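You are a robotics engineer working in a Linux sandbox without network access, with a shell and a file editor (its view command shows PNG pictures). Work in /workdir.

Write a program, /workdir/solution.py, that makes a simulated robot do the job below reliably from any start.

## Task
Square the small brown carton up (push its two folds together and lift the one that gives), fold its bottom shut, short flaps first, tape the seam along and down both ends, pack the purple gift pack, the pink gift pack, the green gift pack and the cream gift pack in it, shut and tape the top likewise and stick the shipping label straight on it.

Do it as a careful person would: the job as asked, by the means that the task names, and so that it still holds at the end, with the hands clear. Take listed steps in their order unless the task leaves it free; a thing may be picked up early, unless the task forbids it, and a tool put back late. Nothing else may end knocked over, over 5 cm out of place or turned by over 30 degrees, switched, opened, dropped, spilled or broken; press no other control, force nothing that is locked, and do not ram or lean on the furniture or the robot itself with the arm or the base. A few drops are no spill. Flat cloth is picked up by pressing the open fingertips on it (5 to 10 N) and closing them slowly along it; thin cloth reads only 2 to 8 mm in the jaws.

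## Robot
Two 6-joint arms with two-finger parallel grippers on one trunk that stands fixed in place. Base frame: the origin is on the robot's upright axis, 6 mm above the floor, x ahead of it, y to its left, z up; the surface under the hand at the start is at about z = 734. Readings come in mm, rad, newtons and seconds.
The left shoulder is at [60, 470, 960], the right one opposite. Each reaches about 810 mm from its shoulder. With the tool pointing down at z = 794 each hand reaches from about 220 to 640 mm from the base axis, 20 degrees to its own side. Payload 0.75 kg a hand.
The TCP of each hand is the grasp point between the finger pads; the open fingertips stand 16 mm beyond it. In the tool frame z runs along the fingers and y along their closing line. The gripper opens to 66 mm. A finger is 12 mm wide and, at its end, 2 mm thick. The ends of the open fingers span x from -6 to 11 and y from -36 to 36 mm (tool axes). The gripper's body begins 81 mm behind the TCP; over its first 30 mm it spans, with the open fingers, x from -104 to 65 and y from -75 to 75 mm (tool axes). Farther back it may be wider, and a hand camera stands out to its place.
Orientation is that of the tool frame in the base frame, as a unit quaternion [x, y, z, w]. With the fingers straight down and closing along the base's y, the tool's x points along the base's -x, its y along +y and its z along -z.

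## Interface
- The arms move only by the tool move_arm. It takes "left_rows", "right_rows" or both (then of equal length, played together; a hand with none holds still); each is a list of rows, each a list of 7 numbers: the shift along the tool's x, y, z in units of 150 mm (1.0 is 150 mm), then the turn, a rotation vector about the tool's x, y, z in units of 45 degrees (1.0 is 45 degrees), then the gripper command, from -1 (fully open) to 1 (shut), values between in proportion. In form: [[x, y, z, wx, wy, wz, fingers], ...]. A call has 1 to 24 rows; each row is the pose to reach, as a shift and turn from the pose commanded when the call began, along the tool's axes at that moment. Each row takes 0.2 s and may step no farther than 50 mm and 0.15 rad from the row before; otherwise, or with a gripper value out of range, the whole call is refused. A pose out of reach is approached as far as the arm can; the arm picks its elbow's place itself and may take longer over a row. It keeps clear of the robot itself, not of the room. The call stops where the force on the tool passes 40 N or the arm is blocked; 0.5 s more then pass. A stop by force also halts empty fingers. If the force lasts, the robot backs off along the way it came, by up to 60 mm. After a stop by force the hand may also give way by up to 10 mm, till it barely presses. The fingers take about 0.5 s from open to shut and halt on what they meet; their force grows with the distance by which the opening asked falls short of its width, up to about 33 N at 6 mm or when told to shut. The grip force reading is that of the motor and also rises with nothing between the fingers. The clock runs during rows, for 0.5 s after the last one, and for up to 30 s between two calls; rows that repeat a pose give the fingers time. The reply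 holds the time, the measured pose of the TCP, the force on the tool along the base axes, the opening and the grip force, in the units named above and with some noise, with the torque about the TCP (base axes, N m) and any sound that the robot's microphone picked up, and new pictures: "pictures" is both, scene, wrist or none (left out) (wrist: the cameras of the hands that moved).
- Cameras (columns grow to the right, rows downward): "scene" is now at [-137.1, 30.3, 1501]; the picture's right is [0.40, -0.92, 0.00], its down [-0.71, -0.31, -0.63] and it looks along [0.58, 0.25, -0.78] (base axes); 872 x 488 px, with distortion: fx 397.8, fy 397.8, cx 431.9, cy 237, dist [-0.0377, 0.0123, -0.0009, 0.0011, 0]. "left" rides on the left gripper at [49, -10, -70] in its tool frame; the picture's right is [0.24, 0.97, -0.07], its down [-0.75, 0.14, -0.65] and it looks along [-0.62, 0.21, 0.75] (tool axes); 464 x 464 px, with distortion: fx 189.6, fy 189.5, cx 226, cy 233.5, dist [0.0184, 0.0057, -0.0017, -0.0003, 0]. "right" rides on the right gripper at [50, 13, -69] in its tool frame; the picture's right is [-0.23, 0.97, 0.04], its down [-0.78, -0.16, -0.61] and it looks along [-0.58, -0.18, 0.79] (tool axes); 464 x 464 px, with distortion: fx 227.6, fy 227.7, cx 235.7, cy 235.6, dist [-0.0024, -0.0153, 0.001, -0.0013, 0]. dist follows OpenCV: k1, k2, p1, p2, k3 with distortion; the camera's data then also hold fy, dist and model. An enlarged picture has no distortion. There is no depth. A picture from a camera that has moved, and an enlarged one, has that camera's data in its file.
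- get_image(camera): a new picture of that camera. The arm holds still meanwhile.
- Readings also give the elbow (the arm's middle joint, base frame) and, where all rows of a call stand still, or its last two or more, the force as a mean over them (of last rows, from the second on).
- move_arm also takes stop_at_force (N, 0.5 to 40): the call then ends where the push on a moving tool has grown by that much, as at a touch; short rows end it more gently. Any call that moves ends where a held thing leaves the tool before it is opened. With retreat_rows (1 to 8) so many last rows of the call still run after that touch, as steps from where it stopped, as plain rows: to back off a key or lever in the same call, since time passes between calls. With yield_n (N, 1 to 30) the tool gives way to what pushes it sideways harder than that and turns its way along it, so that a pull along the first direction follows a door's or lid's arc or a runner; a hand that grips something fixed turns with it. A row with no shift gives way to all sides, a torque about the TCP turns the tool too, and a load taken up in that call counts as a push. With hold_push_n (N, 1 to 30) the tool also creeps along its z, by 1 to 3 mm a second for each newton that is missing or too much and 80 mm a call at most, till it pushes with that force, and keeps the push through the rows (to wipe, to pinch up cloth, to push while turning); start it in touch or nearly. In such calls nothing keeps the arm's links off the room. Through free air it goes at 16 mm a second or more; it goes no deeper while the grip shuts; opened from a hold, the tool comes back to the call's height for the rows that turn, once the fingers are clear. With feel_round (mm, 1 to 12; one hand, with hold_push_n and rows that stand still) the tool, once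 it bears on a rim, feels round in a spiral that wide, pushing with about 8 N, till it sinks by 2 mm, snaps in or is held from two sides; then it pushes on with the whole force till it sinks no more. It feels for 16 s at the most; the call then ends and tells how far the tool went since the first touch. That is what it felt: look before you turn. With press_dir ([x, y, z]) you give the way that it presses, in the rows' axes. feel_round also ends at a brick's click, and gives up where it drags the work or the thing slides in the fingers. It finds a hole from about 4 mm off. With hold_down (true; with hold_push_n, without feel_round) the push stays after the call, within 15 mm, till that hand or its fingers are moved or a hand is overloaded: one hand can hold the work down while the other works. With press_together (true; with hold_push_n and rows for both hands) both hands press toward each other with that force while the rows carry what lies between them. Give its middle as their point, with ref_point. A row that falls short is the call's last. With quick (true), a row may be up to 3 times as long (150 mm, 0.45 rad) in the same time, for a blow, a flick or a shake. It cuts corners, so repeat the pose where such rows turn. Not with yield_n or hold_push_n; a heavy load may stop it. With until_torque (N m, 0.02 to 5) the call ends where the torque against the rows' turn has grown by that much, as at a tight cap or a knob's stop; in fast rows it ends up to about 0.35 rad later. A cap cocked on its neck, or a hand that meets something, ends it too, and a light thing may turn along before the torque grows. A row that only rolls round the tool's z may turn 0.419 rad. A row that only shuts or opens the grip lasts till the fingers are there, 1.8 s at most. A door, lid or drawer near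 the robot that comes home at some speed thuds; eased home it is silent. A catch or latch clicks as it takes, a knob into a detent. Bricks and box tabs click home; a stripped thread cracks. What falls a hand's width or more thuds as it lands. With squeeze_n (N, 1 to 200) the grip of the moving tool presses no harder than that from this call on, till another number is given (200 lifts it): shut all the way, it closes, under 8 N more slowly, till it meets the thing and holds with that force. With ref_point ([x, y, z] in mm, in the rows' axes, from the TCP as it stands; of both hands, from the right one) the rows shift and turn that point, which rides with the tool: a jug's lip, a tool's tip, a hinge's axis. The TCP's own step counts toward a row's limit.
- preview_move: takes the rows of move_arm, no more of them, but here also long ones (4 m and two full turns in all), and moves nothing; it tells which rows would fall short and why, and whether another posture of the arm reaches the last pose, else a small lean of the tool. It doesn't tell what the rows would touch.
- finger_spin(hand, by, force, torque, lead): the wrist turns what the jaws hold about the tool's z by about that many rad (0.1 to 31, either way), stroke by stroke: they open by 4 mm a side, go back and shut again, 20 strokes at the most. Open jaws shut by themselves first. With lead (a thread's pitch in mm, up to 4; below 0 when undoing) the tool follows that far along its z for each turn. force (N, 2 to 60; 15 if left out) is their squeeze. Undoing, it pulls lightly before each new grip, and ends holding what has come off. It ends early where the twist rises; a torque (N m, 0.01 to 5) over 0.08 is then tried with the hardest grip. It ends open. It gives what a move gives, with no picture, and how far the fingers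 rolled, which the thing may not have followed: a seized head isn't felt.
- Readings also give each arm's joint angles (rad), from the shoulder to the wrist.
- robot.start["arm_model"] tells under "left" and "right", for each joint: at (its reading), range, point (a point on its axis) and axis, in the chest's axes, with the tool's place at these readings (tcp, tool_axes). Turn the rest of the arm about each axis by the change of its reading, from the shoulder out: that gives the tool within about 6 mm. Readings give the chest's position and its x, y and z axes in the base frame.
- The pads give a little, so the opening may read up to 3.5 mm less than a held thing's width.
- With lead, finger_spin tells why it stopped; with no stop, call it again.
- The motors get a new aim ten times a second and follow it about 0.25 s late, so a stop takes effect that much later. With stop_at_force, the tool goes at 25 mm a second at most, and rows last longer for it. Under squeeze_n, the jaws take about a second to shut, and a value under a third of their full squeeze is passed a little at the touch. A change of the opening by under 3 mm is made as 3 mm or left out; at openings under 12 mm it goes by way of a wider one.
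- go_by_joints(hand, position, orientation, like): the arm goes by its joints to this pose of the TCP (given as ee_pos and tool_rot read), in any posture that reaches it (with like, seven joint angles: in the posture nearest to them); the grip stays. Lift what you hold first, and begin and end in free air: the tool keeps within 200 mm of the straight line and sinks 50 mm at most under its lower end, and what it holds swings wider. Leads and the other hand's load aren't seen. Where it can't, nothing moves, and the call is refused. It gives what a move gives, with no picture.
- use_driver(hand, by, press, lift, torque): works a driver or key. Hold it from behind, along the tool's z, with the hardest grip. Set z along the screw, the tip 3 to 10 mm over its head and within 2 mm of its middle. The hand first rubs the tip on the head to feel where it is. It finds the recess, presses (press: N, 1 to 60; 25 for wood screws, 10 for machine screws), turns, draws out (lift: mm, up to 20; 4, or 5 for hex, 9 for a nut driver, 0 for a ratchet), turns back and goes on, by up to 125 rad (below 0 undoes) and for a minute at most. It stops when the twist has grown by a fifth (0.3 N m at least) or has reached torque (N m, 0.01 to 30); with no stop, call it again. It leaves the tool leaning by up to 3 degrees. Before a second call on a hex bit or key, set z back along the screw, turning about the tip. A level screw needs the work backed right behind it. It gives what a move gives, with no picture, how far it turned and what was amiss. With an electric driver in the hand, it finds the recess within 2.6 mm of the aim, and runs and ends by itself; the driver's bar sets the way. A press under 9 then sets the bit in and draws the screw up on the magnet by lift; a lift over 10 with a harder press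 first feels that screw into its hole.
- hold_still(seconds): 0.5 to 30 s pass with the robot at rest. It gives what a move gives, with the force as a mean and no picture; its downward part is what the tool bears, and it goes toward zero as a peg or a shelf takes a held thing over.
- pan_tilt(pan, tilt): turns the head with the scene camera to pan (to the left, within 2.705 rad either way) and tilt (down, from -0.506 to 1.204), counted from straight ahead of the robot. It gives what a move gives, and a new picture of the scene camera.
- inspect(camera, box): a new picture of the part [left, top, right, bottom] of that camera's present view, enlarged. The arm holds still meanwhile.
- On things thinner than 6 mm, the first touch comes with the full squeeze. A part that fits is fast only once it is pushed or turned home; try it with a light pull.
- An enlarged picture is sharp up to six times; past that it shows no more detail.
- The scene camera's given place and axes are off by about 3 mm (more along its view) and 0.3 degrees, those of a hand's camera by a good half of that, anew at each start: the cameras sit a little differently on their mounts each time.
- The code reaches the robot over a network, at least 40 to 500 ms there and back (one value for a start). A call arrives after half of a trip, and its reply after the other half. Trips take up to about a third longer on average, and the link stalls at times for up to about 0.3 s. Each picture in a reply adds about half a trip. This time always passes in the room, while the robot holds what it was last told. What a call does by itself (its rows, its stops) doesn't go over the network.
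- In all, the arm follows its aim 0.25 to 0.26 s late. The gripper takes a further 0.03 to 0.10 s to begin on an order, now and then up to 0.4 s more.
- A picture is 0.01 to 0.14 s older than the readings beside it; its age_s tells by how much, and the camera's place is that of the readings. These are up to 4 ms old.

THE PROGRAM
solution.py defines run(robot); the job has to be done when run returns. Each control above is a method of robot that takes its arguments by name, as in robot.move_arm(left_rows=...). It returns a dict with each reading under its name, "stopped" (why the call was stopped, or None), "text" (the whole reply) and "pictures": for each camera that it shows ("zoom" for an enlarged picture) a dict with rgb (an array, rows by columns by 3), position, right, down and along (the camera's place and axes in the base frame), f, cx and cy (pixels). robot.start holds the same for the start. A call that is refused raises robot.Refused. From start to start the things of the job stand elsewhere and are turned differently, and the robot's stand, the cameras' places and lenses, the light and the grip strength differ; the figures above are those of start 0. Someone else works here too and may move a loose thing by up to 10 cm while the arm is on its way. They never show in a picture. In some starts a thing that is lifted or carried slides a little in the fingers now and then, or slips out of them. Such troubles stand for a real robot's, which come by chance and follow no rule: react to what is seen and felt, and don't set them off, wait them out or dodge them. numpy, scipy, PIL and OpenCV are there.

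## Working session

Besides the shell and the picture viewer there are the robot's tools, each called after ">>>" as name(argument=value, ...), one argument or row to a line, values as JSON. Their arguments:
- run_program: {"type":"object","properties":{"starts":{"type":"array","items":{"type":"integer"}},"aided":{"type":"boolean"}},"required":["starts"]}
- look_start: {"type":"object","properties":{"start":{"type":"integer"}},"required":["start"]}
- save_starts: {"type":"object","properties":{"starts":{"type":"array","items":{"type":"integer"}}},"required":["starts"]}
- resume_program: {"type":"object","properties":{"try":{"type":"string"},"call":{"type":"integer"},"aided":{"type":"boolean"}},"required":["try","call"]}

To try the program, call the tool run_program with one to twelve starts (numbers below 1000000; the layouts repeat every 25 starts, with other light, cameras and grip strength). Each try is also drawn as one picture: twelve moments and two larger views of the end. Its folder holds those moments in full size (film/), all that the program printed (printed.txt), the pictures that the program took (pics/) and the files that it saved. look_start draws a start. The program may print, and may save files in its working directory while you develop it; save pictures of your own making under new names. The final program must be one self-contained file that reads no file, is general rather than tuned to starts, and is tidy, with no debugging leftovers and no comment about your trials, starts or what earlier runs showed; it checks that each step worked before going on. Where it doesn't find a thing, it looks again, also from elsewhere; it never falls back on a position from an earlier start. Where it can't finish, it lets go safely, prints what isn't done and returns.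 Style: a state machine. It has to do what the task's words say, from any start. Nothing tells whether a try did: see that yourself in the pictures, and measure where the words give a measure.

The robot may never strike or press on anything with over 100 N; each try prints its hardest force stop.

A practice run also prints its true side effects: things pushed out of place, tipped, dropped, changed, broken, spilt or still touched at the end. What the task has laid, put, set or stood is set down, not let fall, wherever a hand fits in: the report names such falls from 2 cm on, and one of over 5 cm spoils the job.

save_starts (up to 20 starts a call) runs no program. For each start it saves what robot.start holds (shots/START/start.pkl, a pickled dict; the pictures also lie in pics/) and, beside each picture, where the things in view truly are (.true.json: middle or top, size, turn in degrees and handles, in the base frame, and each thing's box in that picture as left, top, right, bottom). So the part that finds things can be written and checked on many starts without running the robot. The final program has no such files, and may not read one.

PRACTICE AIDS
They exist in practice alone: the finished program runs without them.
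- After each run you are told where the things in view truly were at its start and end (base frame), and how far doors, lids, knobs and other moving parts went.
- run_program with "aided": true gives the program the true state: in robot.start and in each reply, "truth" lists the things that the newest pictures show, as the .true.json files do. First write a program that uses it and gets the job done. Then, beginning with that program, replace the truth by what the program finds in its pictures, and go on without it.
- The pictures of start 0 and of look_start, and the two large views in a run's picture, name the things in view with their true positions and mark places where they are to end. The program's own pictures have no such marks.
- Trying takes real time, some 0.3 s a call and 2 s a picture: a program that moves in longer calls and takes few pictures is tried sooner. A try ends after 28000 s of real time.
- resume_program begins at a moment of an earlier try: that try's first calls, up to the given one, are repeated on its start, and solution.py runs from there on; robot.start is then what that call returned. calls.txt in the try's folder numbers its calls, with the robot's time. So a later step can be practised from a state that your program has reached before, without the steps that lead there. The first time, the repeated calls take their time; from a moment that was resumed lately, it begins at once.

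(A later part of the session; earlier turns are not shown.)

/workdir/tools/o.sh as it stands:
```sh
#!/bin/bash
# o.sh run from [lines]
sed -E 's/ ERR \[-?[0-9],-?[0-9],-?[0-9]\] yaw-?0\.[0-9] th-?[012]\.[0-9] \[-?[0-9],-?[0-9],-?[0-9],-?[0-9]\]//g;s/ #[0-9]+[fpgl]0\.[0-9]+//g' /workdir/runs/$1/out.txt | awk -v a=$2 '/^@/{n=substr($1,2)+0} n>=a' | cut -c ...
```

```bash
cd /workdir && sed -n 1,430p src/g_job.py
```

```text
# ---------------------------------------------------------------- the job

class Job:
    """The state machine. A state does one step, checks it and gives the next state."""

    OPENING, SQUARING, BOTTOM_UP, UPRIGHT, LABELLING = (380, 90), (380, 10, 0), (395, -25, 65), (384, 14, 65), (384, 85, 100)
    SHEET = lattice(loop([(137, 122, 5), (137, -292, 5), (-137, -292, 5), (-137, 122, 5)]))
    OPENING_ROOM = np.concatenate([SHEET, lattice([box((-25, 15), (130, 175), (35, 35)), box((-30, 20), (-358, -300), (55, 55))])])
    LABEL_PLACE = Pose((0, -40, 0))
    SLOTS = {"purple": (52, 0, 13), "pink": (-8, 0, 8), "green": (61, 1, 15), "cream": (1, 1, 8)}
    TRIES = 5

    def __init__(self, robot):
        self.rig = Rig(robot, self.obstacles)
        self.eyes = Eyes(self.rig)
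        self.bench = Bench(self.eyes)
        self.left, self.right = self.rig.arms
        self.sides = ((self.left, 1), (self.right, -1))
        self.gun_home = self.gun_grip = self.label_grip = self.way_back = None
        self.push_height, self.gun_sag = 8.0, 0.0
        self.to_do = ["square the carton up", "shut and tape its bottom", *(f"pack the {c} gift pack" for c in self.SLOTS),
                      "shut and tape its top", "stick the label on"]
        self.state = self.again = self.survey
        self.failures = collections.Counter()

    def run(self):
        while self.state:
            self.step()
        if self.to_do:
            print("Not done: " + "; ".join(self.to_do) + ".")

    def step(self):
        """Run one state. After trouble, let go and take the job up at `self.again`."""
        state = self.again = self.state
        try:
            self.state = state()
        except (Trouble, ArithmeticError, LookupError, ValueError, cv2.error) as trouble:
            print(f"{state.__name__}: {trouble}")
            self.failures[state.__name__, len(self.to_do)] += 1
            self.state = self.again if max(self.failures.values()) < self.TRIES else None
            self.let_go()

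    def let_go(self):
        """Put back what the hands hold and draw them back, but for a hand that the next state needs as it is."""
        rig = self.rig
        busy = {self.take_gun: self.left, self.stick_label: self.right}.get(self.state)
        for arm in (arm for arm in (self.right, self.left) if arm is not busy):
            try:
                if arm.held and (arm.width > 15 or self.label_grip):
                    self.lay_gun_down() if arm.load else self.lay_back(arm)
                arm.held, arm.load = [], 0.0
                if arm.width > 0.8 or self.label_grip:
                    rig.fingers([arm], max(OPEN, opening(arm.width + 25)), squeeze_n=200)
                if arm.pose.p[2] < self.bench.table + 300:
                    rig.move({arm: arm.pose.shifted(25 * Z - 50 * arm.pose.R[:, 2])}, mm=10)
                rig.park(arm)
            except Trouble as trouble:
                print(f"letting go: {trouble}")
                self.failures["let_go", len(self.to_do)] += 1
                if max(self.failures.values()) < self.TRIES:
                    return self.let_go()
                self.state = None

    def setbacks(self, *states):
        """How often these states have failed since something was last ticked off."""
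        return sum(self.failures[state.__name__, len(self.to_do)] for state in states)

    def obstacles(self):
        return self.bench.obstacles()

    def station(self, place):
        """The carton as it is, moved to a place of work."""
        carton = self.bench.carton
        return replace(carton, frame=level(*place[:2], carton.frame.p[2], place[2]))

    def both(self, pose, *steps):
        """Ways for both hands, from a function of the hand's side (1 is left) and a step's numbers."""
        return {arm: [pose(side, *step) for step in steps] for arm, side in self.sides}

    def look(self, arm, camera, target):
        """A view of a target by a hand's camera, from a given place."""
        poses = [Pose.placing((50, 0, -70), camera, aim(target - camera, x=Z) @ turn(Z, roll) @ turn(Y, tilt))
                 for tilt in (8, 20, 35, 50) for roll in range(0, 360, 45)]
        self.rig.fingers([arm], OPEN)
        self.rig.begin(arm, *([pose] for pose in poses if self.rig.clearance(arm, [pose], self.obstacles(), arm.width).min() > 25))
        return self.eyes.wrist(arm)

    def drag(self, frame, there, middle, spread, check):
        """Slide the carton from one frame to another, under two fingertips on either side of its point `middle`."""
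        rig = self.rig

        def way(side, nearer):
            axes = aim(-Z * cos(10) - side * Y * sin(10), x=-X)
            return [frame.toward(there, part) @ Pose.placing(TIP, middle + vec(-nearer, side * spread, height), axes)
                    for part, height in ((0, 60), (0, 15), (0, -12), (0.5, -12), (1, -12), (1, 60))]

        rig.fingers(rig.arms, SHUT)
        ways = {arm: rig.begin(arm, *(way(side, nearer) for nearer in (0, 30, 60, 85)), ample=0.04) for arm, side in self.sides}
        check()
        rig.move({arm: way[1] for arm, way in ways.items()})
        rig.move({arm: way[2:-1] for arm, way in ways.items()}, mm=7)
        lag = np.mean([arm.goal.p - arm.pose.p for arm in rig.arms], axis=0) * (X + Y)
        rig.move({arm: arm.goal.shifted(lag) for arm in rig.arms}, mm=7, onward=True)
        rig.move({arm: way[-1] for arm, way in ways.items()})

    def slide_carton(self, place):
        """Slide the shut carton to a place of work, unless it is there."""
        carton, there = self.bench.see_carton(), self.station(place)
        if vec(*carton.frame.gap(there.frame)) @ (1, 150) > 45:
            self.drag(carton.seam, there.seam, (0, 0, 0), 72, self.check_unmoved)
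            self.bench.carton = there
            self.rig.park(self.left, self.right)
            if vec(*self.bench.see_carton().frame.gap(there.frame)) @ (1, 100) > 50:
                raise Trouble("the carton did not slide with the hands")

    def check_unmoved(self, slack=4):
        before = self.bench.carton.frame
        if self.bench.see_carton().frame.gap(before)[0] > slack:
            raise Trouble("the carton has been moved")

    def check_pinch(self, *arms):
        if not all(1 < arm.width < 5 for arm in arms):
            raise Trouble("a flap is not between the fingers")

    # ------------------------------------------------------------ getting ready

    def survey(self):
        bench = self.bench
        for arm in self.rig.arms:
            self.rig.move({arm: arm.pose.shifted(Z * max(0.0, 950 - arm.pose.p[2]))}, grip=OPEN)
            self.rig.park(arm)
        bench.table = bench.USUAL_HEIGHT
        bench.white = white_tone(self.eyes.scene(Eyes.AHEAD), bench.table)
        bench.see_all(measure_table=True)
        return self.calibrate_arms

    def calibrate_arms(self):
        """Each hand looks at the things from four sides, which tells where it truly is."""
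        rig, bench = self.rig, self.bench
        self.again = self.survey
        shots = []
        for arm, side in ((self.left, 1), (self.right, -1)):
            own = []
            for bearing, slant, roll in ((60, 35, 180), (100, 35, 90), (75, 45, 0), (35, 35, -80)):
                ahead = turn(Z, -side * bearing)[:, 0]
                axes = aim(ahead * sin(slant) - Z * cos(slant), x=ahead) @ turn(Z, side * roll)
                camera = bench.carton.frame.p - 370 * axes[:, 2]
                rig.begin(arm, *([Pose.placing((50, 0, -70), camera + back * unit(arm.shoulder - camera), axes @ turn(Y, 25))]
                                 for back in (0, 50, 100, -50)))
                own.append((arm.motors, rig.call("get_image", camera=arm.side)["pictures"][arm.side], arm.finger_blocks()))
            rig.park(arm)
            arm.camera_offset = camera_offset(arm, [View(picture, arm.forward(q).inverse()) for q, picture, _ in own])
            shots += [(arm, q, View(picture, Pose(arm.forward(q).R @ arm.camera_offset), fingers)) for q, picture, fingers in own]
        things = [*bench.carton.blocks(), *bench.pack_blocks(), *moved(bench.gun, Gun.SHAPE),
                  *moved(bench.label, [*Label.EDGE, Label.FEEDER])]
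        zeros, shift, share = calibrate(shots, things)
        before = bench.base
        bench.see_flat_carton()
        if share < 0.5 - 0.03 * sum(self.failures.values()) or bench.base.gap(before)[0] > 3:
            raise Trouble("the hands' pictures do not agree with the scene")
        for arm, zero in zeros.items():
            arm.zero = zero
        bench.base, self.eyes.shift = bench.base.shifted(shift), shift
        bench.table += shift[2]
        return self.clear_packs

    def clear_packs(self):
        """Move aside any pack that would cramp the work on the carton, or lie out of sight behind it."""
        bench = self.bench
        bench.see_all()
        upright = Carton(level(*self.UPRIGHT[:2], bench.table + Carton.LID, self.UPRIGHT[2]), upper=(0, 0, -28, -28)).blocks()
        for colour, top in sorted(bench.packs.items(), key=lambda pack: pack[1].p[1]):
            pack = moved(top, Pack.shape(bench.pack_size))
            cramping = distances(self.opening_place() @ self.OPENING_ROOM, pack).min() < 6 or distances(lattice(pack), upright).min() < 90
            if cramping or self.eyes.wide.sees(lattice(pack), upright).mean() < 0.6:
                self.move_aside(colour)
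        return self.place_carton

    def move_aside(self, colour):
        bench = self.bench
        self.take_pack(colour)
        top = bench.packs.pop(colour)
        way = [top.inverse() @ pose for pose in self.way_back]
        room = np.concatenate([lattice(Pack.shape(bench.pack_size * (1.2, 3, 1))), way[-1] @ self.left.points(66)])
        liked = level(400, 440, top.p[2], top.yaw + wrapped(90 - top.yaw))
        bench.packs[colour] = there = bench.roomiest(liked, [liked.shifted(by) for by in grid(140, 70, 10)], room)
        self.way_back = [there @ pose for pose in way]
        self.let_go()
        bench.see_pack(colour)
        if bench.packs[colour].gap(there)[0] > 30:
            raise Trouble(f"the {colour} gift pack did not get out of the way")

    def opening_place(self, allowed=lambda frame: True):
        """The place for the flat carton where the hands have most room beside its folds."""
        liked = level(*self.OPENING, self.bench.table)
        frames = [liked.shifted(by).turned(Z, yaw) for by in grid(30, 80, 10) for yaw in range(-4, 13, 4)]
        return self.bench.roomiest(liked, [self.bench.base, *filter(allowed, frames)], self.OPENING_ROOM)

    # ------------------------------------------------------------ squaring the carton up

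    def place_carton(self):
        """Slide the flat carton to its place, in stages if the straight way is barred."""
        bench, sheet = self.bench, self.SHEET
        for last in (False, False, False, True):
            base, neighbours = bench.base, bench.neighbours()
            least = min(5, distances(base @ sheet, neighbours).min())
            there = self.opening_place(lambda frame: distances(base.toward(frame, 0.5) @ sheet, neighbours).min() >= least)
            slack = 40 if last else 20 if distances(base @ self.OPENING_ROOM, neighbours).min() > 7 else 6
            if np.abs(there @ sheet - base @ sheet).max() < slack:
                return self.open_carton
            self.again = self.clear_packs
            self.drag(base, there, (-35, -85, 10), 160, self.check_flat_carton)
            self.rig.park(self.left, self.right)
            bench.see_all()
        raise Trouble("the carton does not slide with the hands")

    def check_flat_carton(self):
        bench = self.bench
        seen, share = slide([self.eyes.close(bench.carton.blocks())], Carton.lying(Pose(), bench.gape).blocks(), bench.base)
        if share < 0.35 or seen.gap(bench.base)[0] > 4:
            raise Trouble("the carton has been moved")

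    def open_carton(self):
        """Push the right fold, at the height of its crease, against the left hand, and lift it as it gives."""
        rig, bench, left, right = self.rig, self.bench, self.left, self.right
        self.again = self.check_opened
        along = bench.base.R[:, 1]

        def tip(side, at, lean):
            return Pose.placing((2, -2 * side, 16), at, aim(-Z * cos(lean) - side * along * sin(lean), y=along))

        def beside(side, height):
            return tip(side, bench.base @ (-5, 219 * side - 86, height), 23 + 5 * side)

        def edge():
            return right.pose @ (2, 2, 16)

        for arm, way in self.both(beside, (90,), (0,)).items():
            rig.begin(arm, way)
        rig.move(self.both(beside, (50,)), grip=SHUT)
        self.check_flat_carton()
        rig.move(self.both(beside, (18,)), mm=12)
        for arm in (left, right):
            if not rig.touch(arm, -40 * Z) or abs((arm.pose @ TIP)[2] - bench.table) > 9:
                raise Trouble("a fingertip did not come down on the bench")
        ajar = max(0.0, bench.gape - 4)
        start = edge() + Z * (self.push_height + Carton.SHORT * sin(ajar))
        rig.play({left: [left.command.shifted(-4 * Z)]})
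        rig.move({right: [tip(-1, start - 5 * along, 24), tip(-1, start + 2 * along - 2 * Z, 24)]}, mm=3)
        for _ in range(17):
            if -right.force @ along < 11:
                rig.play({right: [right.command.shifted(3 * along + 0.4 * Z * (start - edge()))]})
        if not 12 < (edge() - start) @ along < 42:
            self.push_height -= 1.0
            raise Trouble("the hands did not meet the folds")
        crease, radius, arc = edge() + Carton.SHORT * (along * cos(ajar) - Z * sin(ajar)) - 6 * Z, Carton.SHORT - 8, []
        rig.play({right: [right.command.shifted((Z + 0.4 * along) * lift) for lift in (8, 16, 22, 26)]})
        for angle in np.linspace(10 + ajar, 74, 9):
            spoke = Z * sin(angle) - along * cos(angle)
            arc.append(tip(-1, crease + radius * spoke, 24))
            rig.play({right: right.commands(arc[-1:])})
            radius += np.clip((right.force @ spoke - np.interp(angle, (18, 42), (20, 10))) / 3, -3, 4)
            if np.linalg.norm(edge() - crease) > Carton.SHORT + 8 or -right.force @ along > 34:
                self.push_height += 1.0
                break
        down = arc[:1:-1] if len(arc) > 6 else [arc[-1].shifted(-2.5 * len(arc) * along), arc[0].shifted(-5 * along)]
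        rig.move({right: [*down, down[-1].shifted(10 * Z - 45 * along), down[-1].shifted(90 * Z - 60 * along)]}, mm=20)
        rig.move({left: left.pose.shifted(100 * Z + 20 * along)})
        return self.check_opened

    def check_opened(self):
        self.rig.park(self.left, self.right)
        self.bench.see_lying_carton()
        self.again = self.clear_packs
        if self.bench.carton.corner < 12:
            raise Trouble("the carton has not opened")
        return self.stand_carton

    def stand_carton(self):
        """Pinch the raised fold, and roll the carton onto its top flaps."""
        rig, bench, right = self.rig, self.bench, self.right
        self.again = self.check_opened
        across, along = bench.base.R.T[:2]
        corner = bench.carton.corner
        low = bench.base @ (0, 120, Carton.CARD)
        raised = low - Carton.LONG * along + Carton.SHORT * (Z * sin(corner) - along * cos(corner))

        def fork(at, slope, deep, over=0):
            ahead, up = along * cos(slope) - Z * sin(slope), along * sin(slope) + Z * cos(slope)
            return Pose.placing(TIP, at + deep * ahead + over * up - 20 * across, aim(ahead * cos(20) + across * sin(20), y=up))

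        def sheet(roll, slope, lift):
            middle = low - 205 * cos(slope) * along + Z * (lift + 205 * sin(slope) + 133 * sin(roll) * cos(slope))
            return Pose(middle, turn(across, -slope) @ aim(Z * sin(roll) - across * cos(roll), y=along))

        grip = sheet(0, 20, 0).inverse() @ fork(low, 20, -368)
        rolling = [sheet(*step) @ grip for step in ((0, 20, 0), (20, 14, 12), (45, 8, 15), (70, 3, 15), (90, 0, 15), (90, 0, -5))]
        for slope in (28, 35, 42, 48, 55):
            entry = [fork(raised, slope, -60, 5), fork(raised, slope, 0, 10), fork(raised, slope, 30, slope / 2.7), rolling[0]]
            if rig.clearance(right, entry, bench.neighbours(), 66).min() > 6:
                break
        rig.fingers([right], OPEN)
        rig.begin(right, entry + rolling)
        rig.move({right: entry}, mm=15)
        rig.fingers([right], SHUT)
        if not 4 < right.width < 16:
            raise Trouble("the fold is not between the fingers")
        self.again = self.check_standing
        bench.carton = Carton(sheet(90, 0, 0).shifted(-20 * across), 25.0)
        rig.move({right: rolling[1:]}, mm=10, rad=0.08)
        rig.move({right: rolling[-1].shifted(5 * Z)}, mm=0.5, ease=OPEN)
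        rig.move({right: right.pose.shifted(30 * Z - 90 * along)}, mm=10)
        return self.check_standing

    def check_standing(self):
        self.again = self.check_opened
        self.rig.park(self.left, self.right)
        self.bench.see_carton(reach=64)
        return self.square_carton

    def square_carton(self):
        """With a short flap in each hand, bend the corners past square and back."""
        rig, bench = self.rig, self.bench
        self.again = self.check_standing
        carton, there = bench.carton, self.station(self.SQUARING)
        steps = [*[(0, carton.corner, out) for out in (110, 95, 55, 67)], (0.5, max(60, carton.corner), 67),
                 (1, 95, 67), (1, 136, 67), (1, 96, 67), (1, 96, 53)]
        rig.fingers(rig.arms, opening(min(40, 97 * sin(carton.corner))))
        ways = {arm: rig.begin(arm, *([Carton(carton.frame.toward(there.frame, part), corner).pinch(arm.side, -12, out, facing, lean)
                                       for part, corner, out in steps] for lean in (0, 8, -8, 16, -16)), ample=0.04)
                for arm, facing in self.sides}
        self.check_unmoved()
        rig.move({arm: way[1] for arm, way in ways.items()})
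        rig.move({arm: way[2] for arm, way in ways.items()}, mm=8)
        rig.fingers(rig.arms, SHUT)
        self.check_pinch(*rig.arms)
        bench.carton = replace(there, corner=80.0)
        for part in (slice(3, 7), slice(7, 8), slice(8, 9)):
            rig.move({arm: way[part] for arm, way in ways.items()}, mm=12, rad=0.09)
        self.check_pinch(*rig.arms)
        rig.fingers(rig.arms, opening(40))
        bench.see_carton(Carton(there.frame))
        return self.fold_bottom_short_flaps

    # ------------------------------------------------------------ folding

    def fold_bottom_short_flaps(self):
        """Push both short flaps right in against the walls, so that they spring back no higher than level."""
        rig, carton = self.rig, self.bench.carton
        self.again = self.turn_carton

        def pad(side, fold, width=4.0, out=None):
            tilt = np.interp(fold, (0, 90, 100, 120, 140, 160), (0, -30, -30, -12, 0, 8))
            return carton.pad("left" if side > 0 else "right", fold, out or np.interp(fold, (90, 150), (57, 50)),
                              3 - 24 * side, side, tilt, -side * min(fold, 140) / 7, width)

        if max(carton.upper[:2]) > 25:
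            carton = self.carry(self.SQUARING)
            rig.fingers(rig.arms, opening(40))
            for arm, way in self.both(pad, (-10, 40, 120), (100, 40)).items():
                rig.begin(arm, way)
        self.bench.carton = carton.folded({0: 90, 1: 90})
        rig.move(self.both(pad, *[(fold, 40) for fold in range(-10, 101, 10)]), mm=8)
        rig.move(self.both(pad, (110, 20), (120,)), mm=4, ease=SHUT)
        rig.move(self.both(pad, (130,), (143,), (156,), (168,), (175,)), mm=6)
        for _ in range(6):
            if (self.right.force - self.left.force) @ Y < 44:
                rig.play({arm: [arm.command.shifted(3 * side * Y)] for arm, side in self.sides})
        rig.move(self.both(pad, (140,), (115,), (90,), (30, 4, 130)))
        return self.turn_carton

    def carry(self, place):
        """Take the carton to a place of work by a long flap, and look at it there."""
        rig, left, carton, there = self.rig, self.left, self.bench.carton, self.station(place)

        def pinch(part, out, facing, lean):
            return replace(carton, frame=carton.frame.toward(there.frame, part)).pinch("back", 30, out, facing, lean, max(0, carton.upper[3]))

        rig.fingers([left], opening(40))
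        way = rig.begin(left, *([pinch(*step, facing, lean) for step in ((0, 130), (0, 50), (0.5, 52), (1, 50), (1, 130))]
                                for lean in (-30, -22, -38) for facing in (1, -1)), ample=0.04)
        rig.move({left: way[1]}, mm=15)
        rig.fingers([left], SHUT)
        self.check_pinch(left)
        self.bench.carton = there
        rig.move({left: way[2:4]}, mm=12, rad=0.08)
        rig.fingers([left], opening(40))
        rig.move({left: [way[4], way[4].shifted(150 * Y)]})
        if abs(wrapped(self.bench.see_carton(loose=(0, 1)).frame.yaw - there.frame.yaw)) > 8:
            raise Trouble("the carton did not turn with the hand")
        return self.bench.carton

    def turn_carton(self):
        """Turn the carton so that each hand faces a long flap, and the head sees how the short ones stand."""
        self.rig.park(self.left, self.right)
        if max(self.bench.see_carton(loose=(2, 3, 0, 1)).upper[2:]) < 25:
            carton = self.carry(self.BOTTOM_UP)
            self.again = self.fold_bottom_short_flaps
            if min(carton.upper[:2]) < 82 or abs(carton.corner - 90) > 6:
                raise Trouble("the short flaps do not stay down")
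        self.tick("square the carton up")
        return self.fold_bottom_long_flaps

    def fold_bottom_long_flaps(self):
        """Each hand folds a long flap with one finger while the other backs the wall."""
        rig, left, right, carton = self.rig, self.left, self.right, self.bench.carton
        self.again = self.turn_carton
        outward = carton.frame.R[:, 0]
        rig.fingers(rig.arms, OPEN)
        ways = {}
        for arm, side, sign in ((left, "back", 1), (right, "front", -1)):
            options = [[carton.fork(side, fold, 52, 0, facing, swing=swing) for fold in (-10, 0, 15, 30, 45, 60, 75, 90, 96)]
                       for swing in (0, 12, -12) for facing in (1, -1)]
            ways[arm] = rig.begin(arm, *([way[0].shifted(50 * sign * outward + 15 * Z), *way] for way in options))
        rig.move({arm: way[1] for arm, way in ways.items()}, mm=15)
        self.bench.carton = carton.folded({2: 30, 3: 30})
        rig.move({arm: way[2:] for arm, way in ways.items()}, mm=5)
        rig.press(right, 14)
        rig.move({left: [ways[left][5], ways[left][5].shifted(90 * outward + 60 * Z)]}, mm=20)
        self.bench.see_carton(carton.folded({2: 90, 3: 45}), loose=(3,))
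        return self.hold_lid

    def fold_top_short_flaps(self):
        """Push the far short flap so far in that it stays down; the left hand holds the near one down on the packs."""
        rig, left, right = self.rig, self.left, self.right
        carton = self.bench.see_carton(loose=(2, 3, 0, 1))
        outward = carton.frame.R[:, 0]
        if carton.upper[2] > -15:
            return self.fold_top_long_flap if carton.upper[2] > 25 else self.spread_flaps
```

```bash
cd /workdir && sed -n 431,860p src/g_job.py
```

```text
        def pad(side, fold, out=None):
            out = out or np.interp(fold, (96, 150), (57, 50))
            if side > 0:
                return carton.pad("left", fold, out, -25, -1, -15 if fold < 100 else 3, 10)
            return carton.pad("right", fold, out, np.interp(fold, (110, 150), (-5, 24)), -1, np.interp(fold, (140, 160), (0, 8)), 20)

        rig.fingers(rig.arms, SHUT, squeeze_n=200)
        for arm, way in self.both(pad, (-12, 115), (-18, 60), (96,)).items():
            rig.begin(arm, way)
        rig.move(self.both(pad, (-18, 60)), mm=15)
        self.bench.carton = carton.folded({0: 50, 1: 80})
        rig.move(self.both(pad, *[(fold,) for fold in range(0, 97, 12)]), mm=8)
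        rig.move({left: pad(1, 104), right: pad(-1, 120)}, mm=4)
        rig.press(left, 14)
        rig.move({right: [pad(-1, fold) for fold in (130, 145, 160, 172)]}, mm=6)
        rig.move({right: [*(pad(-1, fold) for fold in (140, 115, 90)), pad(-1, 30, 110), pad(-1, 30, 130).shifted(-160 * outward)]})
        carton = self.bench.see_carton(carton.folded({0: 106, 1: 90}), loose=(1,))
        if carton.upper[1] < 78:
            raise Trouble("the far short flap does not stay down")
        rig.move({left: [carton.pad("left", fold, 74, -25, -1, 5, 10).turned(Z, -30) for fold in (88, 100)]}, mm=5)
        rig.press(left, 14)
        return self.fold_top_long_flap

    def fold_top_long_flap(self):
        """The right hand folds its long flap over the short ones, which frees the left hand."""
        rig, left, right, carton = self.rig, self.left, self.right, self.bench.carton
        self.again = self.fold_top_short_flaps
        outward = carton.frame.R[:, 0]
        way = [carton.fork("front", fold, np.interp(fold, (0, 60), (64, 52)), -25, -1, 27) for fold in (-40, -20, *range(0, 91, 15), 96)]
        rig.fingers([right], OPEN)
        rig.begin(right, [way[0].shifted(30 * (Z - outward)), *way])
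        rig.move({right: way[0]}, mm=15)
        self.bench.carton = carton.folded({2: 15})
        rig.move({right: way[1:]}, mm=5)
        rig.press(right, 14)
        if left.pose.gap(carton.frame)[0] < 200:
            rig.move({left: [left.pose.shifted(130 * Z + 20 * outward), left.pose.shifted(140 * Z + 200 * outward)]}, mm=20)
        self.bench.see_carton(carton.folded({0: 90, 1: 90, 2: 90}), loose=(3,))
        return self.hold_lid

    def hold_lid(self):
        """The left hand folds its long flap and takes over the other one too."""
        rig, left, right = self.rig, self.left, self.right
        self.again = self.check_tape
        if self.bench.carton.tape:
            self.slide_carton(self.UPRIGHT if self.bench.carton.lower else self.BOTTOM_UP)
        carton = self.bench.carton
        outward = carton.frame.R[:, 0]
        steps = [(fold, 69, 55) for fold in np.linspace(min(38, carton.upper[3] - 12), 78, 6)]
        way = [carton.poke(fold, out, 30, slope) for fold, out, slope in (*steps, (84, 80, 60), (86, 100, 65), (93, 100, 65))]
        rig.fingers([left], SHUT)
        rig.begin(left, [way[0].shifted(50 * outward + 30 * Z), *way])
        rig.move({left: way[0]}, mm=15)
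        rig.move({left: way[1:]}, mm=6)
        rig.press(left, 20)
        if right.pose.gap(carton.frame)[0] < 200:
            rig.move({right: right.pose.shifted(80 * Z - 120 * outward)})
        rig.park(right)
        if min(self.bench.see_carton(replace(carton, upper=(90,) * 4), loose=() if carton.tape else (2, 3)).upper[2:]) < 82:
            raise Trouble("the long flaps are not down")
        return self.take_gun

    # ------------------------------------------------------------ taping

    def gun_way(self, gun):
        """The hand's way down to the lying gun and up with it, and the joints at both ends.

        Lifted level, the gun would turn in the fingers; so it is first rolled up on its roller's rim."""
        outward = unit((gun @ Gun.HANDLE - self.right.shoulder) * (X + Y))
        for lean, swing in itertools.product(range(2, 15, 2), (0, 20, 40, 60, 80, -25, -50)):
            hand = (gun @ Gun.GRIP).turned(outward, lean, gun @ Gun.HANDLE)
            way = [hand.shifted(gun.R @ by) for by in ((-8, 0, 70), (-8, 0, 4), (0, 0, 0))]
            way += [gun.turned(Z, -swing * part) @ Gun.GRIP.turned(X, roll, Gun.RIM).shifted(lift * Z)
                    for part, roll, lift in ((0.2, 28, 0), (0.5, 52, 0), (1, 58, 120))]
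            first, last = (self.right.postures(pose)[1] for pose in (way[0], way[-1]))
            if self.right.leeway(way, first) > 0.03:
                return way, first, last
        raise Trouble("the tape gun's place is out of reach")

    def grasp_gun(self):
        rig, bench, right = self.rig, self.bench, self.right
        rig.fingers([right], opening(50))
        bench.see_gun()
        rig.travel(right, self.gun_way(bench.gun)[1])
        gun = bench.still_there(right, Gun.SHAPE, bench.gun)
        way = self.gun_way(gun)[0]
        rig.move({right: way[1:3]}, mm=10)
        rig.settle({right: way[2]})
        rig.fingers([right], SHUT)
        if abs(right.width - 24) > 6:
            raise Trouble("the gun's handle is not between the fingers")
        self.gun_home, self.gun_grip, bench.gun = self.gun_home or gun, Gun.GRIP, None
        right.held = [solid for droop in (0, 28) for solid in moved(Gun.GRIP.turned(Y, -droop).inverse(), Gun.BULK)]
        right.load = 4.0
        rig.move({right: way[3:]}, mm=12, rad=0.08)

    def take_gun(self):
        """Bring the gun beside the carton, and measure how it sits in the hand and where the head sees its tape.

        Where tape did not stick before, the next pass runs a little to one side."""
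        right, self.again = self.right, self.check_tape
        self.check_unmoved(12)
        self.again = self.take_gun
        self.grasp_gun()
        self.rig.travel(right, right.postures(self.gun_hand(138, -150, 35, 80))[1])
        gun, share = find_held([self.eyes.wrist(right)], Gun.SHAPE, right.pose @ Gun.GRIP.inverse(), Gun.HANDLE, (4, 1, 4, 4, 10, 5))
        if share < 0.4 or (gun @ Gun.GRIP).gap(right.pose)[1] > 0.1 + 0.06 * self.setbacks(self.take_gun):
            raise Trouble("the tape gun sits askew in the hand")
        aside, plainness = find_band(self.eyes.close(moved(gun, Gun.BULK)), gun)
        aside = aside * (plainness > 0.2) + (0, 5, -5)[self.setbacks(self.lay_tape, self.check_tape) % 3]
        self.gun_grip = (gun @ Pose(aside * Z)).inverse() @ right.pose
        return self.lay_tape

    def gun_hand(self, x, y, z, slope, twist=0.0):
        """The hand with the gun's roller at a place in the seam's frame, and the handle at a slope.

        Twisted against the handle, the jaws give like a spring, which presses the roller on evenly."""
        gun = self.bench.carton.seam @ Pose.placing(Gun.ROLLER, (x, y, z), aim(-Y, x=X * cos(slope) - Z * sin(slope)))
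        return gun @ self.gun_grip.turned(Z, -twist, Gun.HANDLE)

    def roll(self, *steps, mm=4.0, onward=True):
        """Take the gun through these steps; gives what was heard."""
        self.rig.heard = ""
        way = [self.gun_hand(*step).shifted(self.gun_sag * Z) for step in steps]
        self.rig.move({self.right: way}, mm=mm, rad=min(0.08, mm / 100), onward=onward)
        return self.rig.heard

    def roller_height(self, hand):
        return (self.bench.carton.seam.inverse() @ hand @ self.gun_grip.inverse() @ Gun.ROLLER)[2]

    def lay_tape(self):
        """Roll the tape up the far end, along the seam and down the near end, and tip the gun to cut it.

        The jaws press hardest while they are being pried open, so on each face the twist grows; a weak grip needs more
        of it. How far the lid pries them tells the roller's true height."""
        rig, left, right = self.rig, self.left, self.right
        self.again, self.gun_sag, handle = self.take_gun, 0.0, right.width
        least = np.interp(right.squeeze, (21, 33), (15, 7)) + (0, 3, -1)[self.setbacks(self.check_tape) % 3]
        for twist in (least, least + 4):
            self.roll((162, -60, 6, 86), (160, 0, -34, 85), (158, 0, -60, 82), mm=12, onward=False)
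            self.gun_sag = self.roller_height(right.goal) - self.roller_height(right.pose)
            self.roll((124, 3, -58, 81), (121, 4, -56, 81, twist))
            if "rip" in self.roll((121, 2, -32, 79, twist + 1), (121, 1, -10, 74, twist + 2)):
                break
            self.roll((165, 0, -14, 80), (165, -60, 30, 85), mm=12)
        else:
            raise Trouble("the tape did not take")
        self.roll((121, 0, 6, 72, twist + 2), (124, -2, 15, 64), (110, -4, 12, 52), (104, -5, 0, 48, 3), (50, -6, 0, 45, 5))
        aside = self.bench.carton.poke(90, 36, 0, 65)
        rig.move({left: [left.pose.shifted(15 * Z), aside.shifted(15 * Z), aside.shifted(-3 * Z)]}, mm=8)
        rig.press(left, 20)
        self.roll((-40, -6, 0, 45, 9), (-95, -4, 0, 41, 11))
        higher = 8 - 7.6 * (right.width - handle) - self.roller_height(right.pose)
        self.gun_sag -= higher
        self.roll((-138, 0, 1, 37, 13), (-150, 0, -4, 32))
        self.gun_sag = self.roller_height(right.goal) - self.roller_height(right.pose) - higher
        self.roll((-128, 0, -12, 32), (-122, 0, -10, 33, -twist - 1))
        self.roll((-122, 0, -51, 33, -twist - 3))
        for slope in (44, 51, 58):
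            if "snap" in self.roll((-122, 0, -53, slope, -twist)):
                break
        self.roll((-160, 0, -50, 48, 2 - twist), (-178, 0, 10, 48, 2 - twist), mm=6)
        self.roll((-185, -30, 45, 60), (-120, -190, 60, 62), mm=12)
        return self.put_gun_back

    def lay_gun_down(self):
        rig, right = self.rig, self.right
        way, _, joints = self.gun_way(self.gun_home)
        rig.travel(right, joints)
        rig.move({right: way[:1:-1]}, mm=10, rad=0.08)
        right.held, right.load = [], 0.0
        rig.fingers([right], opening(40))
        rig.move({right: [way[1], way[0].shifted(40 * Z)]}, mm=20)
        self.bench.gun = self.gun_home

    def put_gun_back(self):
        self.again = self.check_gun_back
        self.lay_gun_down()
        self.rig.move({self.left: [self.left.pose.shifted(40 * Z), self.left.pose.shifted(150 * (Y + Z))]})
        return self.check_gun_back

    def check_gun_back(self):
        self.rig.park(self.left, self.right)
        self.bench.see_gun()
        shift, angle = self.bench.gun.gap(self.gun_home)
        if shift > 35 or angle > 0.35:
            self.grasp_gun()
            raise Trouble("the tape gun was not back in its place")
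        return self.check_tape

    def check_tape(self):
        """The tape has to cover the whole seam and reach well down both ends."""
        bench = self.bench
        carton = bench.see_one_of((replace(bench.carton, upper=(90,) * 4, tape=(0, 0)), ()),
                                  (replace(bench.carton, upper=(90, 90, 50, 50), tape=()), (2, 3, 3)))
        view, down = self.eyes.close(carton.blocks()), range(12, 38, 5)
        seam = find_tape(view, carton.seam, range(-110, 111, 5)).all(1)
        if seam.mean() < 0.25:
            self.again = self.fold_top_short_flaps if carton.lower else self.turn_carton
            raise Trouble("no tape holds the long flaps down")
        carton = bench.see_carton(replace(carton, upper=(90,) * 4, tape=(0, 0)))
        near, far = (carton.seam @ Pose(123.5 * way * X, aim(way * X, x=-Z)) for way in (-1, 1))
        near = find_tape(view, near, down).any(1)
        far = find_tape(self.look(self.right, far @ (-90, -30, 110), far @ (25, 0, 0)), far, down).any(1)
        self.rig.park(self.right)
        self.again = self.hold_lid
        if seam.mean() < 0.92 or min(near.mean(), far.mean()) < 0.8:
            raise Trouble(f"tape covers {seam.mean():.0%} of the seam, {near.mean():.0%} and {far.mean():.0%} of the ends")
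        self.tick("shut and tape its top" if carton.lower else "shut and tape its bottom")
        return self.clear_feeder if carton.lower else self.flip_carton

    # ------------------------------------------------------------ packing

    def flip_carton(self):
        """Hold the carton between both hands' tips and roll it over."""
        rig, bench = self.rig, self.bench
        self.slide_carton(self.BOTTOM_UP)
        carton, self.again = bench.carton, self.check_flipped

        def tip(side, out, lift, roll, frame=carton.frame):
            ahead = -side * X * cos(10) - Z * sin(10)
            axes = turn(ahead, -side * (roll + 55)) @ aim(ahead, x=Z)
            return frame @ Pose.placing(TIP, (side * (89 + out), 0, lift - 27), axes)

        bulk = [tip(side, out, -28, 180, Pose()) @ self.left.points(0) for side in (1, -1) for out in (-10, 20)]
        bulk.append(lattice([box((-89, 89), (-124, 124), (-120, -120))]))
        there = bench.roomiest(carton.frame, [carton.frame.shifted(by) for by in grid(40, 50, 10)], np.concatenate(bulk))
        over = [(-17, 0, 0), *[(-17, 78, roll) for roll in range(0, 181, 45)], (-17, 30, 180, there), (-17, -31, 180, there)]
        rig.fingers(rig.arms, SHUT)
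        for arm, way in self.both(tip, (50, 60, 0), *over).items():
            rig.begin(arm, way)
        rig.move(self.both(tip, (12, 0, 0)), mm=20)
        rig.settle({self.left: tip(1, 12, 0, 0), self.right: tip(-1, 12, 0, 0)}, 3)
        rig.move(self.both(tip, *over), mm=10, rad=0.1)
        bench.carton = replace(carton, frame=there)
        rig.move(self.both(tip, (15, -28, 180, there), (50, 100, 180, there)), mm=10)
        return self.check_flipped

    def check_flipped(self):
        bench, before = self.bench, self.bench.carton
        self.again = self.flip_carton
        self.rig.park(self.left, self.right)
        flipped = Carton(level(*before.frame.p[:2], bench.table + Carton.LID, before.frame.yaw), 180 - before.corner, lower=90.0)
        if not bench.see_one_of((flipped, ()), (before, ())).lower:
            raise Trouble("the carton has not turned over")
        return self.spread_flaps

    def spread_flaps(self):
        """Bend both long flaps outward to make room for the hand, and bring the carton within its reach."""
        rig = self.rig
        carton, there = self.bench.see_carton(loose=(2, 3)), self.station(self.UPRIGHT)
        rig.fingers(rig.arms, opening(45))
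        ways = {}
        for arm, side, fold in ((self.left, "back", carton.upper[3]), (self.right, "front", carton.upper[2])):
            steps = [(0, fold, 125), (0, fold, 50), *[(k / 4, fold - (65 + fold) * k / 4, 50) for k in (1, 2, 3, 4)],
                     (1, -49, 50), (1, -32, 50), (1, -32, 125)]
            ways[arm] = rig.begin(arm, *([replace(carton, frame=carton.frame.toward(there.frame, part)).pinch(side, 0, out, facing, lean, bend)
                                          for part, bend, out in steps] for lean in (0, -10, 10, -20, 20) for facing in (1, -1)))
        rig.move({arm: way[1] for arm, way in ways.items()}, mm=15)
        rig.fingers(rig.arms, SHUT)
        self.check_pinch(*rig.arms)
        self.bench.carton = there.folded({2: -28, 3: -28})
        rig.move({arm: way[2:-1] for arm, way in ways.items()}, mm=6)
        rig.fingers(rig.arms, OPEN)
        rig.move({arm: way[-1] for arm, way in ways.items()}, mm=15)
        rig.park(*rig.arms)
        if max(self.bench.see_carton(loose=(2, 3)).upper[2:]) > -18:
            raise Trouble("the long flaps do not stay spread")
        return self.pack_gift if self.bench.packs else self.fold_top_short_flaps

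    def pack_grasp(self, top):
        """The best way to take a pack: the hand in the pack's frame, and its way down."""
        bench, left, height = self.bench, self.left, self.bench.pack_size[2]
        near = [Rig.PLATFORM, *bench.carton.blocks()]
        options = []
        for frame in (f for f in (top, top.turned(Z, 180)) if f.R[1, 0] > -0.3):
            for lean, roll in itertools.product(range(12, 43, 6), range(-21, 28, 3)):
                grip = Pose.placing(TIP, (-14, 0, 9 - height), aim(-Z * cos(lean) - X * sin(lean), x=X))
                hand = (frame @ grip).turned(frame.R[:, 0], -roll, frame @ grip @ TIP)
                hand = hand.shifted(Z * max(0, 33 * abs(sin(roll)) - 6) - frame.R[:, 1] * roll / 9)
                stretch = np.linalg.norm(hand @ (0, 0, -left.HAND) + 50 * Z - left.shoulder)
                room = self.rig.clearance(left, [hand, hand.shifted(50 * Z)], near, 66).min()
                liked = np.interp(top.p[0], (480, 560), (0, 6))
                cost = abs(roll - liked) + lean / 2 + 3 * max(0, 12 - room) + 5 * max(0, stretch - 592)
                options.append((cost, grip, [hand.shifted(50 * Z), hand]))
        return min(options, key=lambda option: option[0])[1:]

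    def take_pack(self, colour):
        """Lift a pack off the bench; gives the hand in the pack's frame."""
        rig, bench, left = self.rig, self.bench, self.left
        shape, width = Pack.shape(bench.pack_size), bench.pack_size[1]
        bench.see_pack(colour)
        rig.fingers([left], OPEN)
        rig.begin(left, self.pack_grasp(bench.packs[colour])[1])
        grip, self.way_back = self.pack_grasp(bench.still_there(left, shape, bench.packs[colour]))
        rig.move({left: self.way_back}, mm=8)
        rig.fingers([left], SHUT, squeeze_n=14)
        if not width - 6 < left.width < width + 12:
            raise Trouble(f"the {colour} gift pack is not between the fingers")
        left.held = moved(grip.inverse(), shape)
        rig.move({left: self.way_back[0].shifted(20 * unit(left.shoulder - left.pose.p))}, mm=10)
        return grip

    def pack_gift(self):
        """Take the next pack and lay it in the carton."""
        rig, bench, left = self.rig, self.bench, self.left
        colour = next(c for c in self.SLOTS if c in bench.packs)
        along, layer, roll = self.SLOTS[colour]
        _, width, height = bench.pack_size
        shape = Pack.shape(bench.pack_size)
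        carton = bench.see_carton()
        grip = self.take_pack(colour)

        def hand(y, z, tilt=0.0):
            return carton.frame @ Pose((0, y, z + width / 2 * sin(tilt)), turn(X, tilt)) @ grip

        rest = (layer + 1) * height - 45
        above = hand(0.55 * along, height + 145).turned(carton.frame.R[:, 1], 15)
        rig.travel(left, left.postures(above)[0])
        self.check_unmoved()
        rig.move({left: hand(0.55 * along, height + 65)}, mm=20)
        expected = left.pose @ grip.inverse()
        seen, share = find_held([self.eyes.wrist(left).unprinted(expected.p)], shape, expected, grip.p, (6, 1, 4, 2, 10, 2))
        if share > 0.4:
            grip = Pose(seen.inverse() @ left.pose.p, grip.R)
        rig.move({left: [hand(0.55 * along, height + 65), hand(along, rest + 45, roll), hand(along, rest, roll)]}, mm=8)
        rig.settle({left: hand(along, rest, roll)}, 3)
        if left.width < width - 6:
            raise Trouble(f"the {colour} gift pack has slipped out")
        left.held = []
        rig.fingers([left], max(OPEN, opening(left.width + 9)))
        rig.move({left: [hand(along, rest + 45, roll), hand(0.55 * along, height + 100)]}, mm=15)
        laid = carton.frame @ Pose((0, along, rest))
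        share = slide([self.eyes.wrist(left).unprinted(laid.p)], shape, laid, (12, 7, 4, 3))[1]
        rig.move({left: above})
        rig.park(left)
        if share < 0.3 and bench.pack_in(self.eyes.scene(), colour):
            raise Trouble(f"the {colour} gift pack does not lie in the carton")
        del bench.packs[colour]
        self.tick(f"pack the {colour} gift pack")
        return self.pack_gift if bench.packs else self.fold_top_short_flaps

    def lay_back(self, arm):
        if arm.pose.gap(self.bench.carton.frame)[0] < 140:
            self.rig.move({arm: arm.pose.shifted(Z * (self.bench.table + 220 - arm.pose.p[2]))}, mm=15)
        self.rig.move({arm: self.rig.begin(arm, self.way_back)}, mm=8)

    # ------------------------------------------------------------ labelling

    def clear_feeder(self):
        """Slide the carton away from the label's feeder."""
        self.slide_carton(self.LABELLING)
        return self.take_label

    def take_label(self):
        """Pinch the end of the label that stands out from its feeder, as flatly as there is room for, and peel it off."""
        rig, bench, right = self.rig, self.bench, self.right
        bench.see_label()
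        near = [*bench.carton.blocks(), *moved(bench.gun, Gun.BULK)]

        def way(label, slope, grip):
            hand = label @ Pose.placing(TIP, (15 - Label.LENGTH / 2, 0, -3), turn(Y, slope) @ grip)
            return [hand @ Pose((0, 0, -45)), hand, hand.shifted(Z * (50 + 100 * sin(slope)))]

        for slope, swing in sorted(itertools.product(range(20, 70, 5), (0, 15, -15, 30)), key=lambda pair: 3 * pair[0] + abs(pair[1])):
            grip = aim(turn(Z, swing)[:, 0], y=-Z)
            poses = way(bench.label, slope, grip)
            joints = right.postures(poses[0])[0]
            if rig.clearance(right, poses, near, 24).min() > 8 and right.leeway(poses, joints) > 0.12:
                break
        rig.fingers([right], opening(24), squeeze_n=200)
        rig.travel(right, joints)
        poses = way(bench.still_there(right, [*Label.EDGE, Label.FEEDER], bench.label, rise=3), slope, grip)
        rig.move({right: poses[1]}, mm=8)
        rig.settle({right: poses[1]})
        rig.fingers([right], SHUT)
        right.held = [box((-70, 70), (-30, 30), (0, 125))]
        rig.move({right: poses[2]}, mm=8)
        rig.park(right)
        if label_stands_out(self.eyes.close(moved(bench.label, Label.EDGE)), bench.label) > 0.5:
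            raise Trouble("the label is still on its feeder")
        self.label_grip, self.way_back = Pose(R=grip), poses[:0:-1]
        return self.stick_label

    def stick_label(self):
        """Lay the label down from its free end on, beside the tape, and wipe it on."""
        rig, left, right = self.rig, self.left, self.right
        place = self.bench.see_carton().seam @ self.LABEL_PLACE

        def hand(slope, lift=0.0, back=0.0):
            at = (57 - 99 * cos(slope) - back, 0, 3 + lift + 99 * sin(slope))
            return place @ Pose.placing(TIP, at, turn(Y, 36) @ self.label_grip.R)

        def finger(x, lift):
            return place @ Pose.placing((-4, 0, 16), (x, 0, lift), aim(-Y * sin(50) - Z * cos(50), x=Z))

        rig.begin(right, [hand(45, 80), hand(0)])
        self.check_unmoved()
        rig.move({right: hand(45, 25)}, mm=20)
        self.again, right.held = self.check_label, []
        rig.move({right: [hand(slope) for slope in (45, 30, 15, 0)]}, mm=5)
        rig.begin(left, [finger(35, 60), finger(35, 0)])
        rig.move({left: [finger(35, 15), finger(35, -8)]}, mm=6, grip=SHUT)
        rig.move({right: hand(0, 4)}, mm=1, ease=opening(10))
        rig.move({right: [hand(0, 8, 30), hand(0, 60, 80)]}, mm=5)
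        rig.park(right)
        rig.move({left: [finger(*step) for step in ((-54, -8), (-54, 15), (0, 15), (0, -8), (54, -8), (54, 60))]}, mm=6)
        rig.park(left)
        return self.check_label

    def check_label(self):
        """The label has to lie wholly on the lid, and straight."""
        carton = self.bench.see_carton()
        label, share = find_stuck_label(self.eyes.close(carton.blocks()[:4]), carton.seam @ self.LABEL_PLACE)
        if share < 0.5:
            self.again = self.take_label
            raise Trouble("the label is not on the carton")
        label = carton.seam.inverse() @ label
        if abs(label.yaw) < 8 and abs(label.p[1]) + Label.WIDTH / 2 < Carton.SHORT / 2 + 5:
            self.tick("stick the label on")
        return None

    def tick(self, item):
        if item in self.to_do:
            self.to_do.remove(item)


def run(robot):
    Job(robot).run()
```

```bash
cd /workdir && tools/o.sh 121_start29 40 70 | cut -c1-230; ls runs/121_start29 runs/121_start29/film | head -40
```

```text
@41 clear_packs F11 5s #43S0.69 #53S0.85 #55S0.68 #60S0.56
@71 clear_packs F8 5s #73S0.68 #83S0.83 #85S0.68 #90S0.81
@102 place_carton F13 4s #106S0.63 #114S0.69 #124S0.84 #126S0.68
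@126 open_carton F25 0s #130S0.66
@158 check_opened F5 2s #161Ly0.69 th17
@161 stand_carton F7 0s
@168 check_standing F3 4s #170C0.70 [382,70,883] yaw-2.9 th14.6 [2,-2,-1,2]
@170 square_carton F17 2s #175C0.77 [382,70,882] yaw-2.9 th14.5 [2,-2,-1,2] #184C0.68 [381,15,882] yaw1.7 th90.3 [1,-1,-2,0]
@184 fold_bottom_short_flaps F26 0s
@192 turn_carton F12 1s #195C0.66 [383,21,882] yaw-0.6 th87.9 [100,98,-1,-1] #203C0.64 [393,-22,882] yaw64.0 th87.5 [96,96,-1,1]
@203 fold_bottom_long_flaps F13 2s #216C0.50 [397,-20,882] yaw63.7 th88.3 [95,92,93,27] #217C0.48 [397,-20,882] yaw63.6 th88.4 [95,92,93,27]
@217 hold_lid F20 1s #231C0.64 [393,-23,882] yaw63.7 th88.5 [90,90,88,91]
   #237 swing
take_gun: the tape gun sits askew in the hand
   #255 swing
@231 take_gun F21 2s #232C0.62 [393,-23,882] yaw63.7 th88.4 [90,91,88,91] #235S0.84 #239S0.92 #246H0.85[2,0,-3][0,8,-1]
   #262 swing
@256 take_gun F21 1s #257C0.63 [393,-23,882] yaw63.7 th88.4 [90,91,88,91] #260S0.82 #264S0.92 #271H0.88[0,0,-3][-1,1,-1] #272B-7,0.67
@272 lay_tape F20 0s
@293 put_gun_back F19 0s
   #303 swing
@300 check_gun_back F6 1s #306S0.84
@306 check_tape F10 1s #307C0.67 [394,-22,882] yaw63.7 th88.5 [90,90,89,90] #307C0.53 [395,-23,882] yaw63.7 th89.2 [91,90,25,66] #308C0.67 [394,-22,882] yaw63.7 th88.4 [90,90,89,90] #309T===
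   #320 swing
   #323 swing
   #325 L663 !! right hand out of reach: row 4 (row 4: the arm would meet the robot's body; short by 19.0 mm and 0.0 rad)
flip_carton: right hand out of reach, approached as far as the arm can: row 4 (row 4: the arm would meet the robot's body
   #328 swing
   #332 swing
@316 flip_carton F9 1s #317C0.67 [394,-22,882] yaw63.7 th88.4 [90,90,89,89]
check_flipped: the carton has not turned over
@333 check_flipped F0 1s #334C0.35 [389,-23,799] yaw63.8 th87.9 [5,-3,1,-3] #334C0.67 [394,-22,881] yaw63.7 th88.5 [90,91,89,89] #335C0.68 [394,-22,881] yaw63.7 th88.5 [90,91,89,89]
   #339 swing
   #342 swing
   #344 L663 !! right hand out of reach: row 3 (row 3: the arm would meet the robot's body; short by 4.0 mm and 0.0 rad)
flip_carton: right hand out of reach, approached as far as the arm can: row 3 (row 3: the arm would meet the robot's body
   #347 swing
   #351 swing
@335 flip_carton F9 1s #336C0.68 [394,-22,881] yaw63.7 th88.4 [90,91,89,89]
check_flipped: the carton has not turned over
@352 check_flipped F0 1s #353C0.34 [389,-23,799] yaw63.8 th88.0 [6,-3,1,-3] #353C0.67 [394,-22,881] yaw63.7 th88.5 [90,91,89,89] #354C0.67 [394,-22,881] yaw63.6 th88.5 [90,91,89,89]
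@354 END ['pack the purple gift pack']
runs/121_start29:
calls.txt
film
film.png
full.txt
job.pkl
my
out.txt
pics
printed.txt
solution.py

runs/121_start29/film:
00_0s.png
01_37s.png
02_74s.png
03_99s.png
04_145s.png
05_163s.png
06_228s.png
07_327s.png
08_424s.png
09_504s.png
10_581s.png
11_650s.png
```

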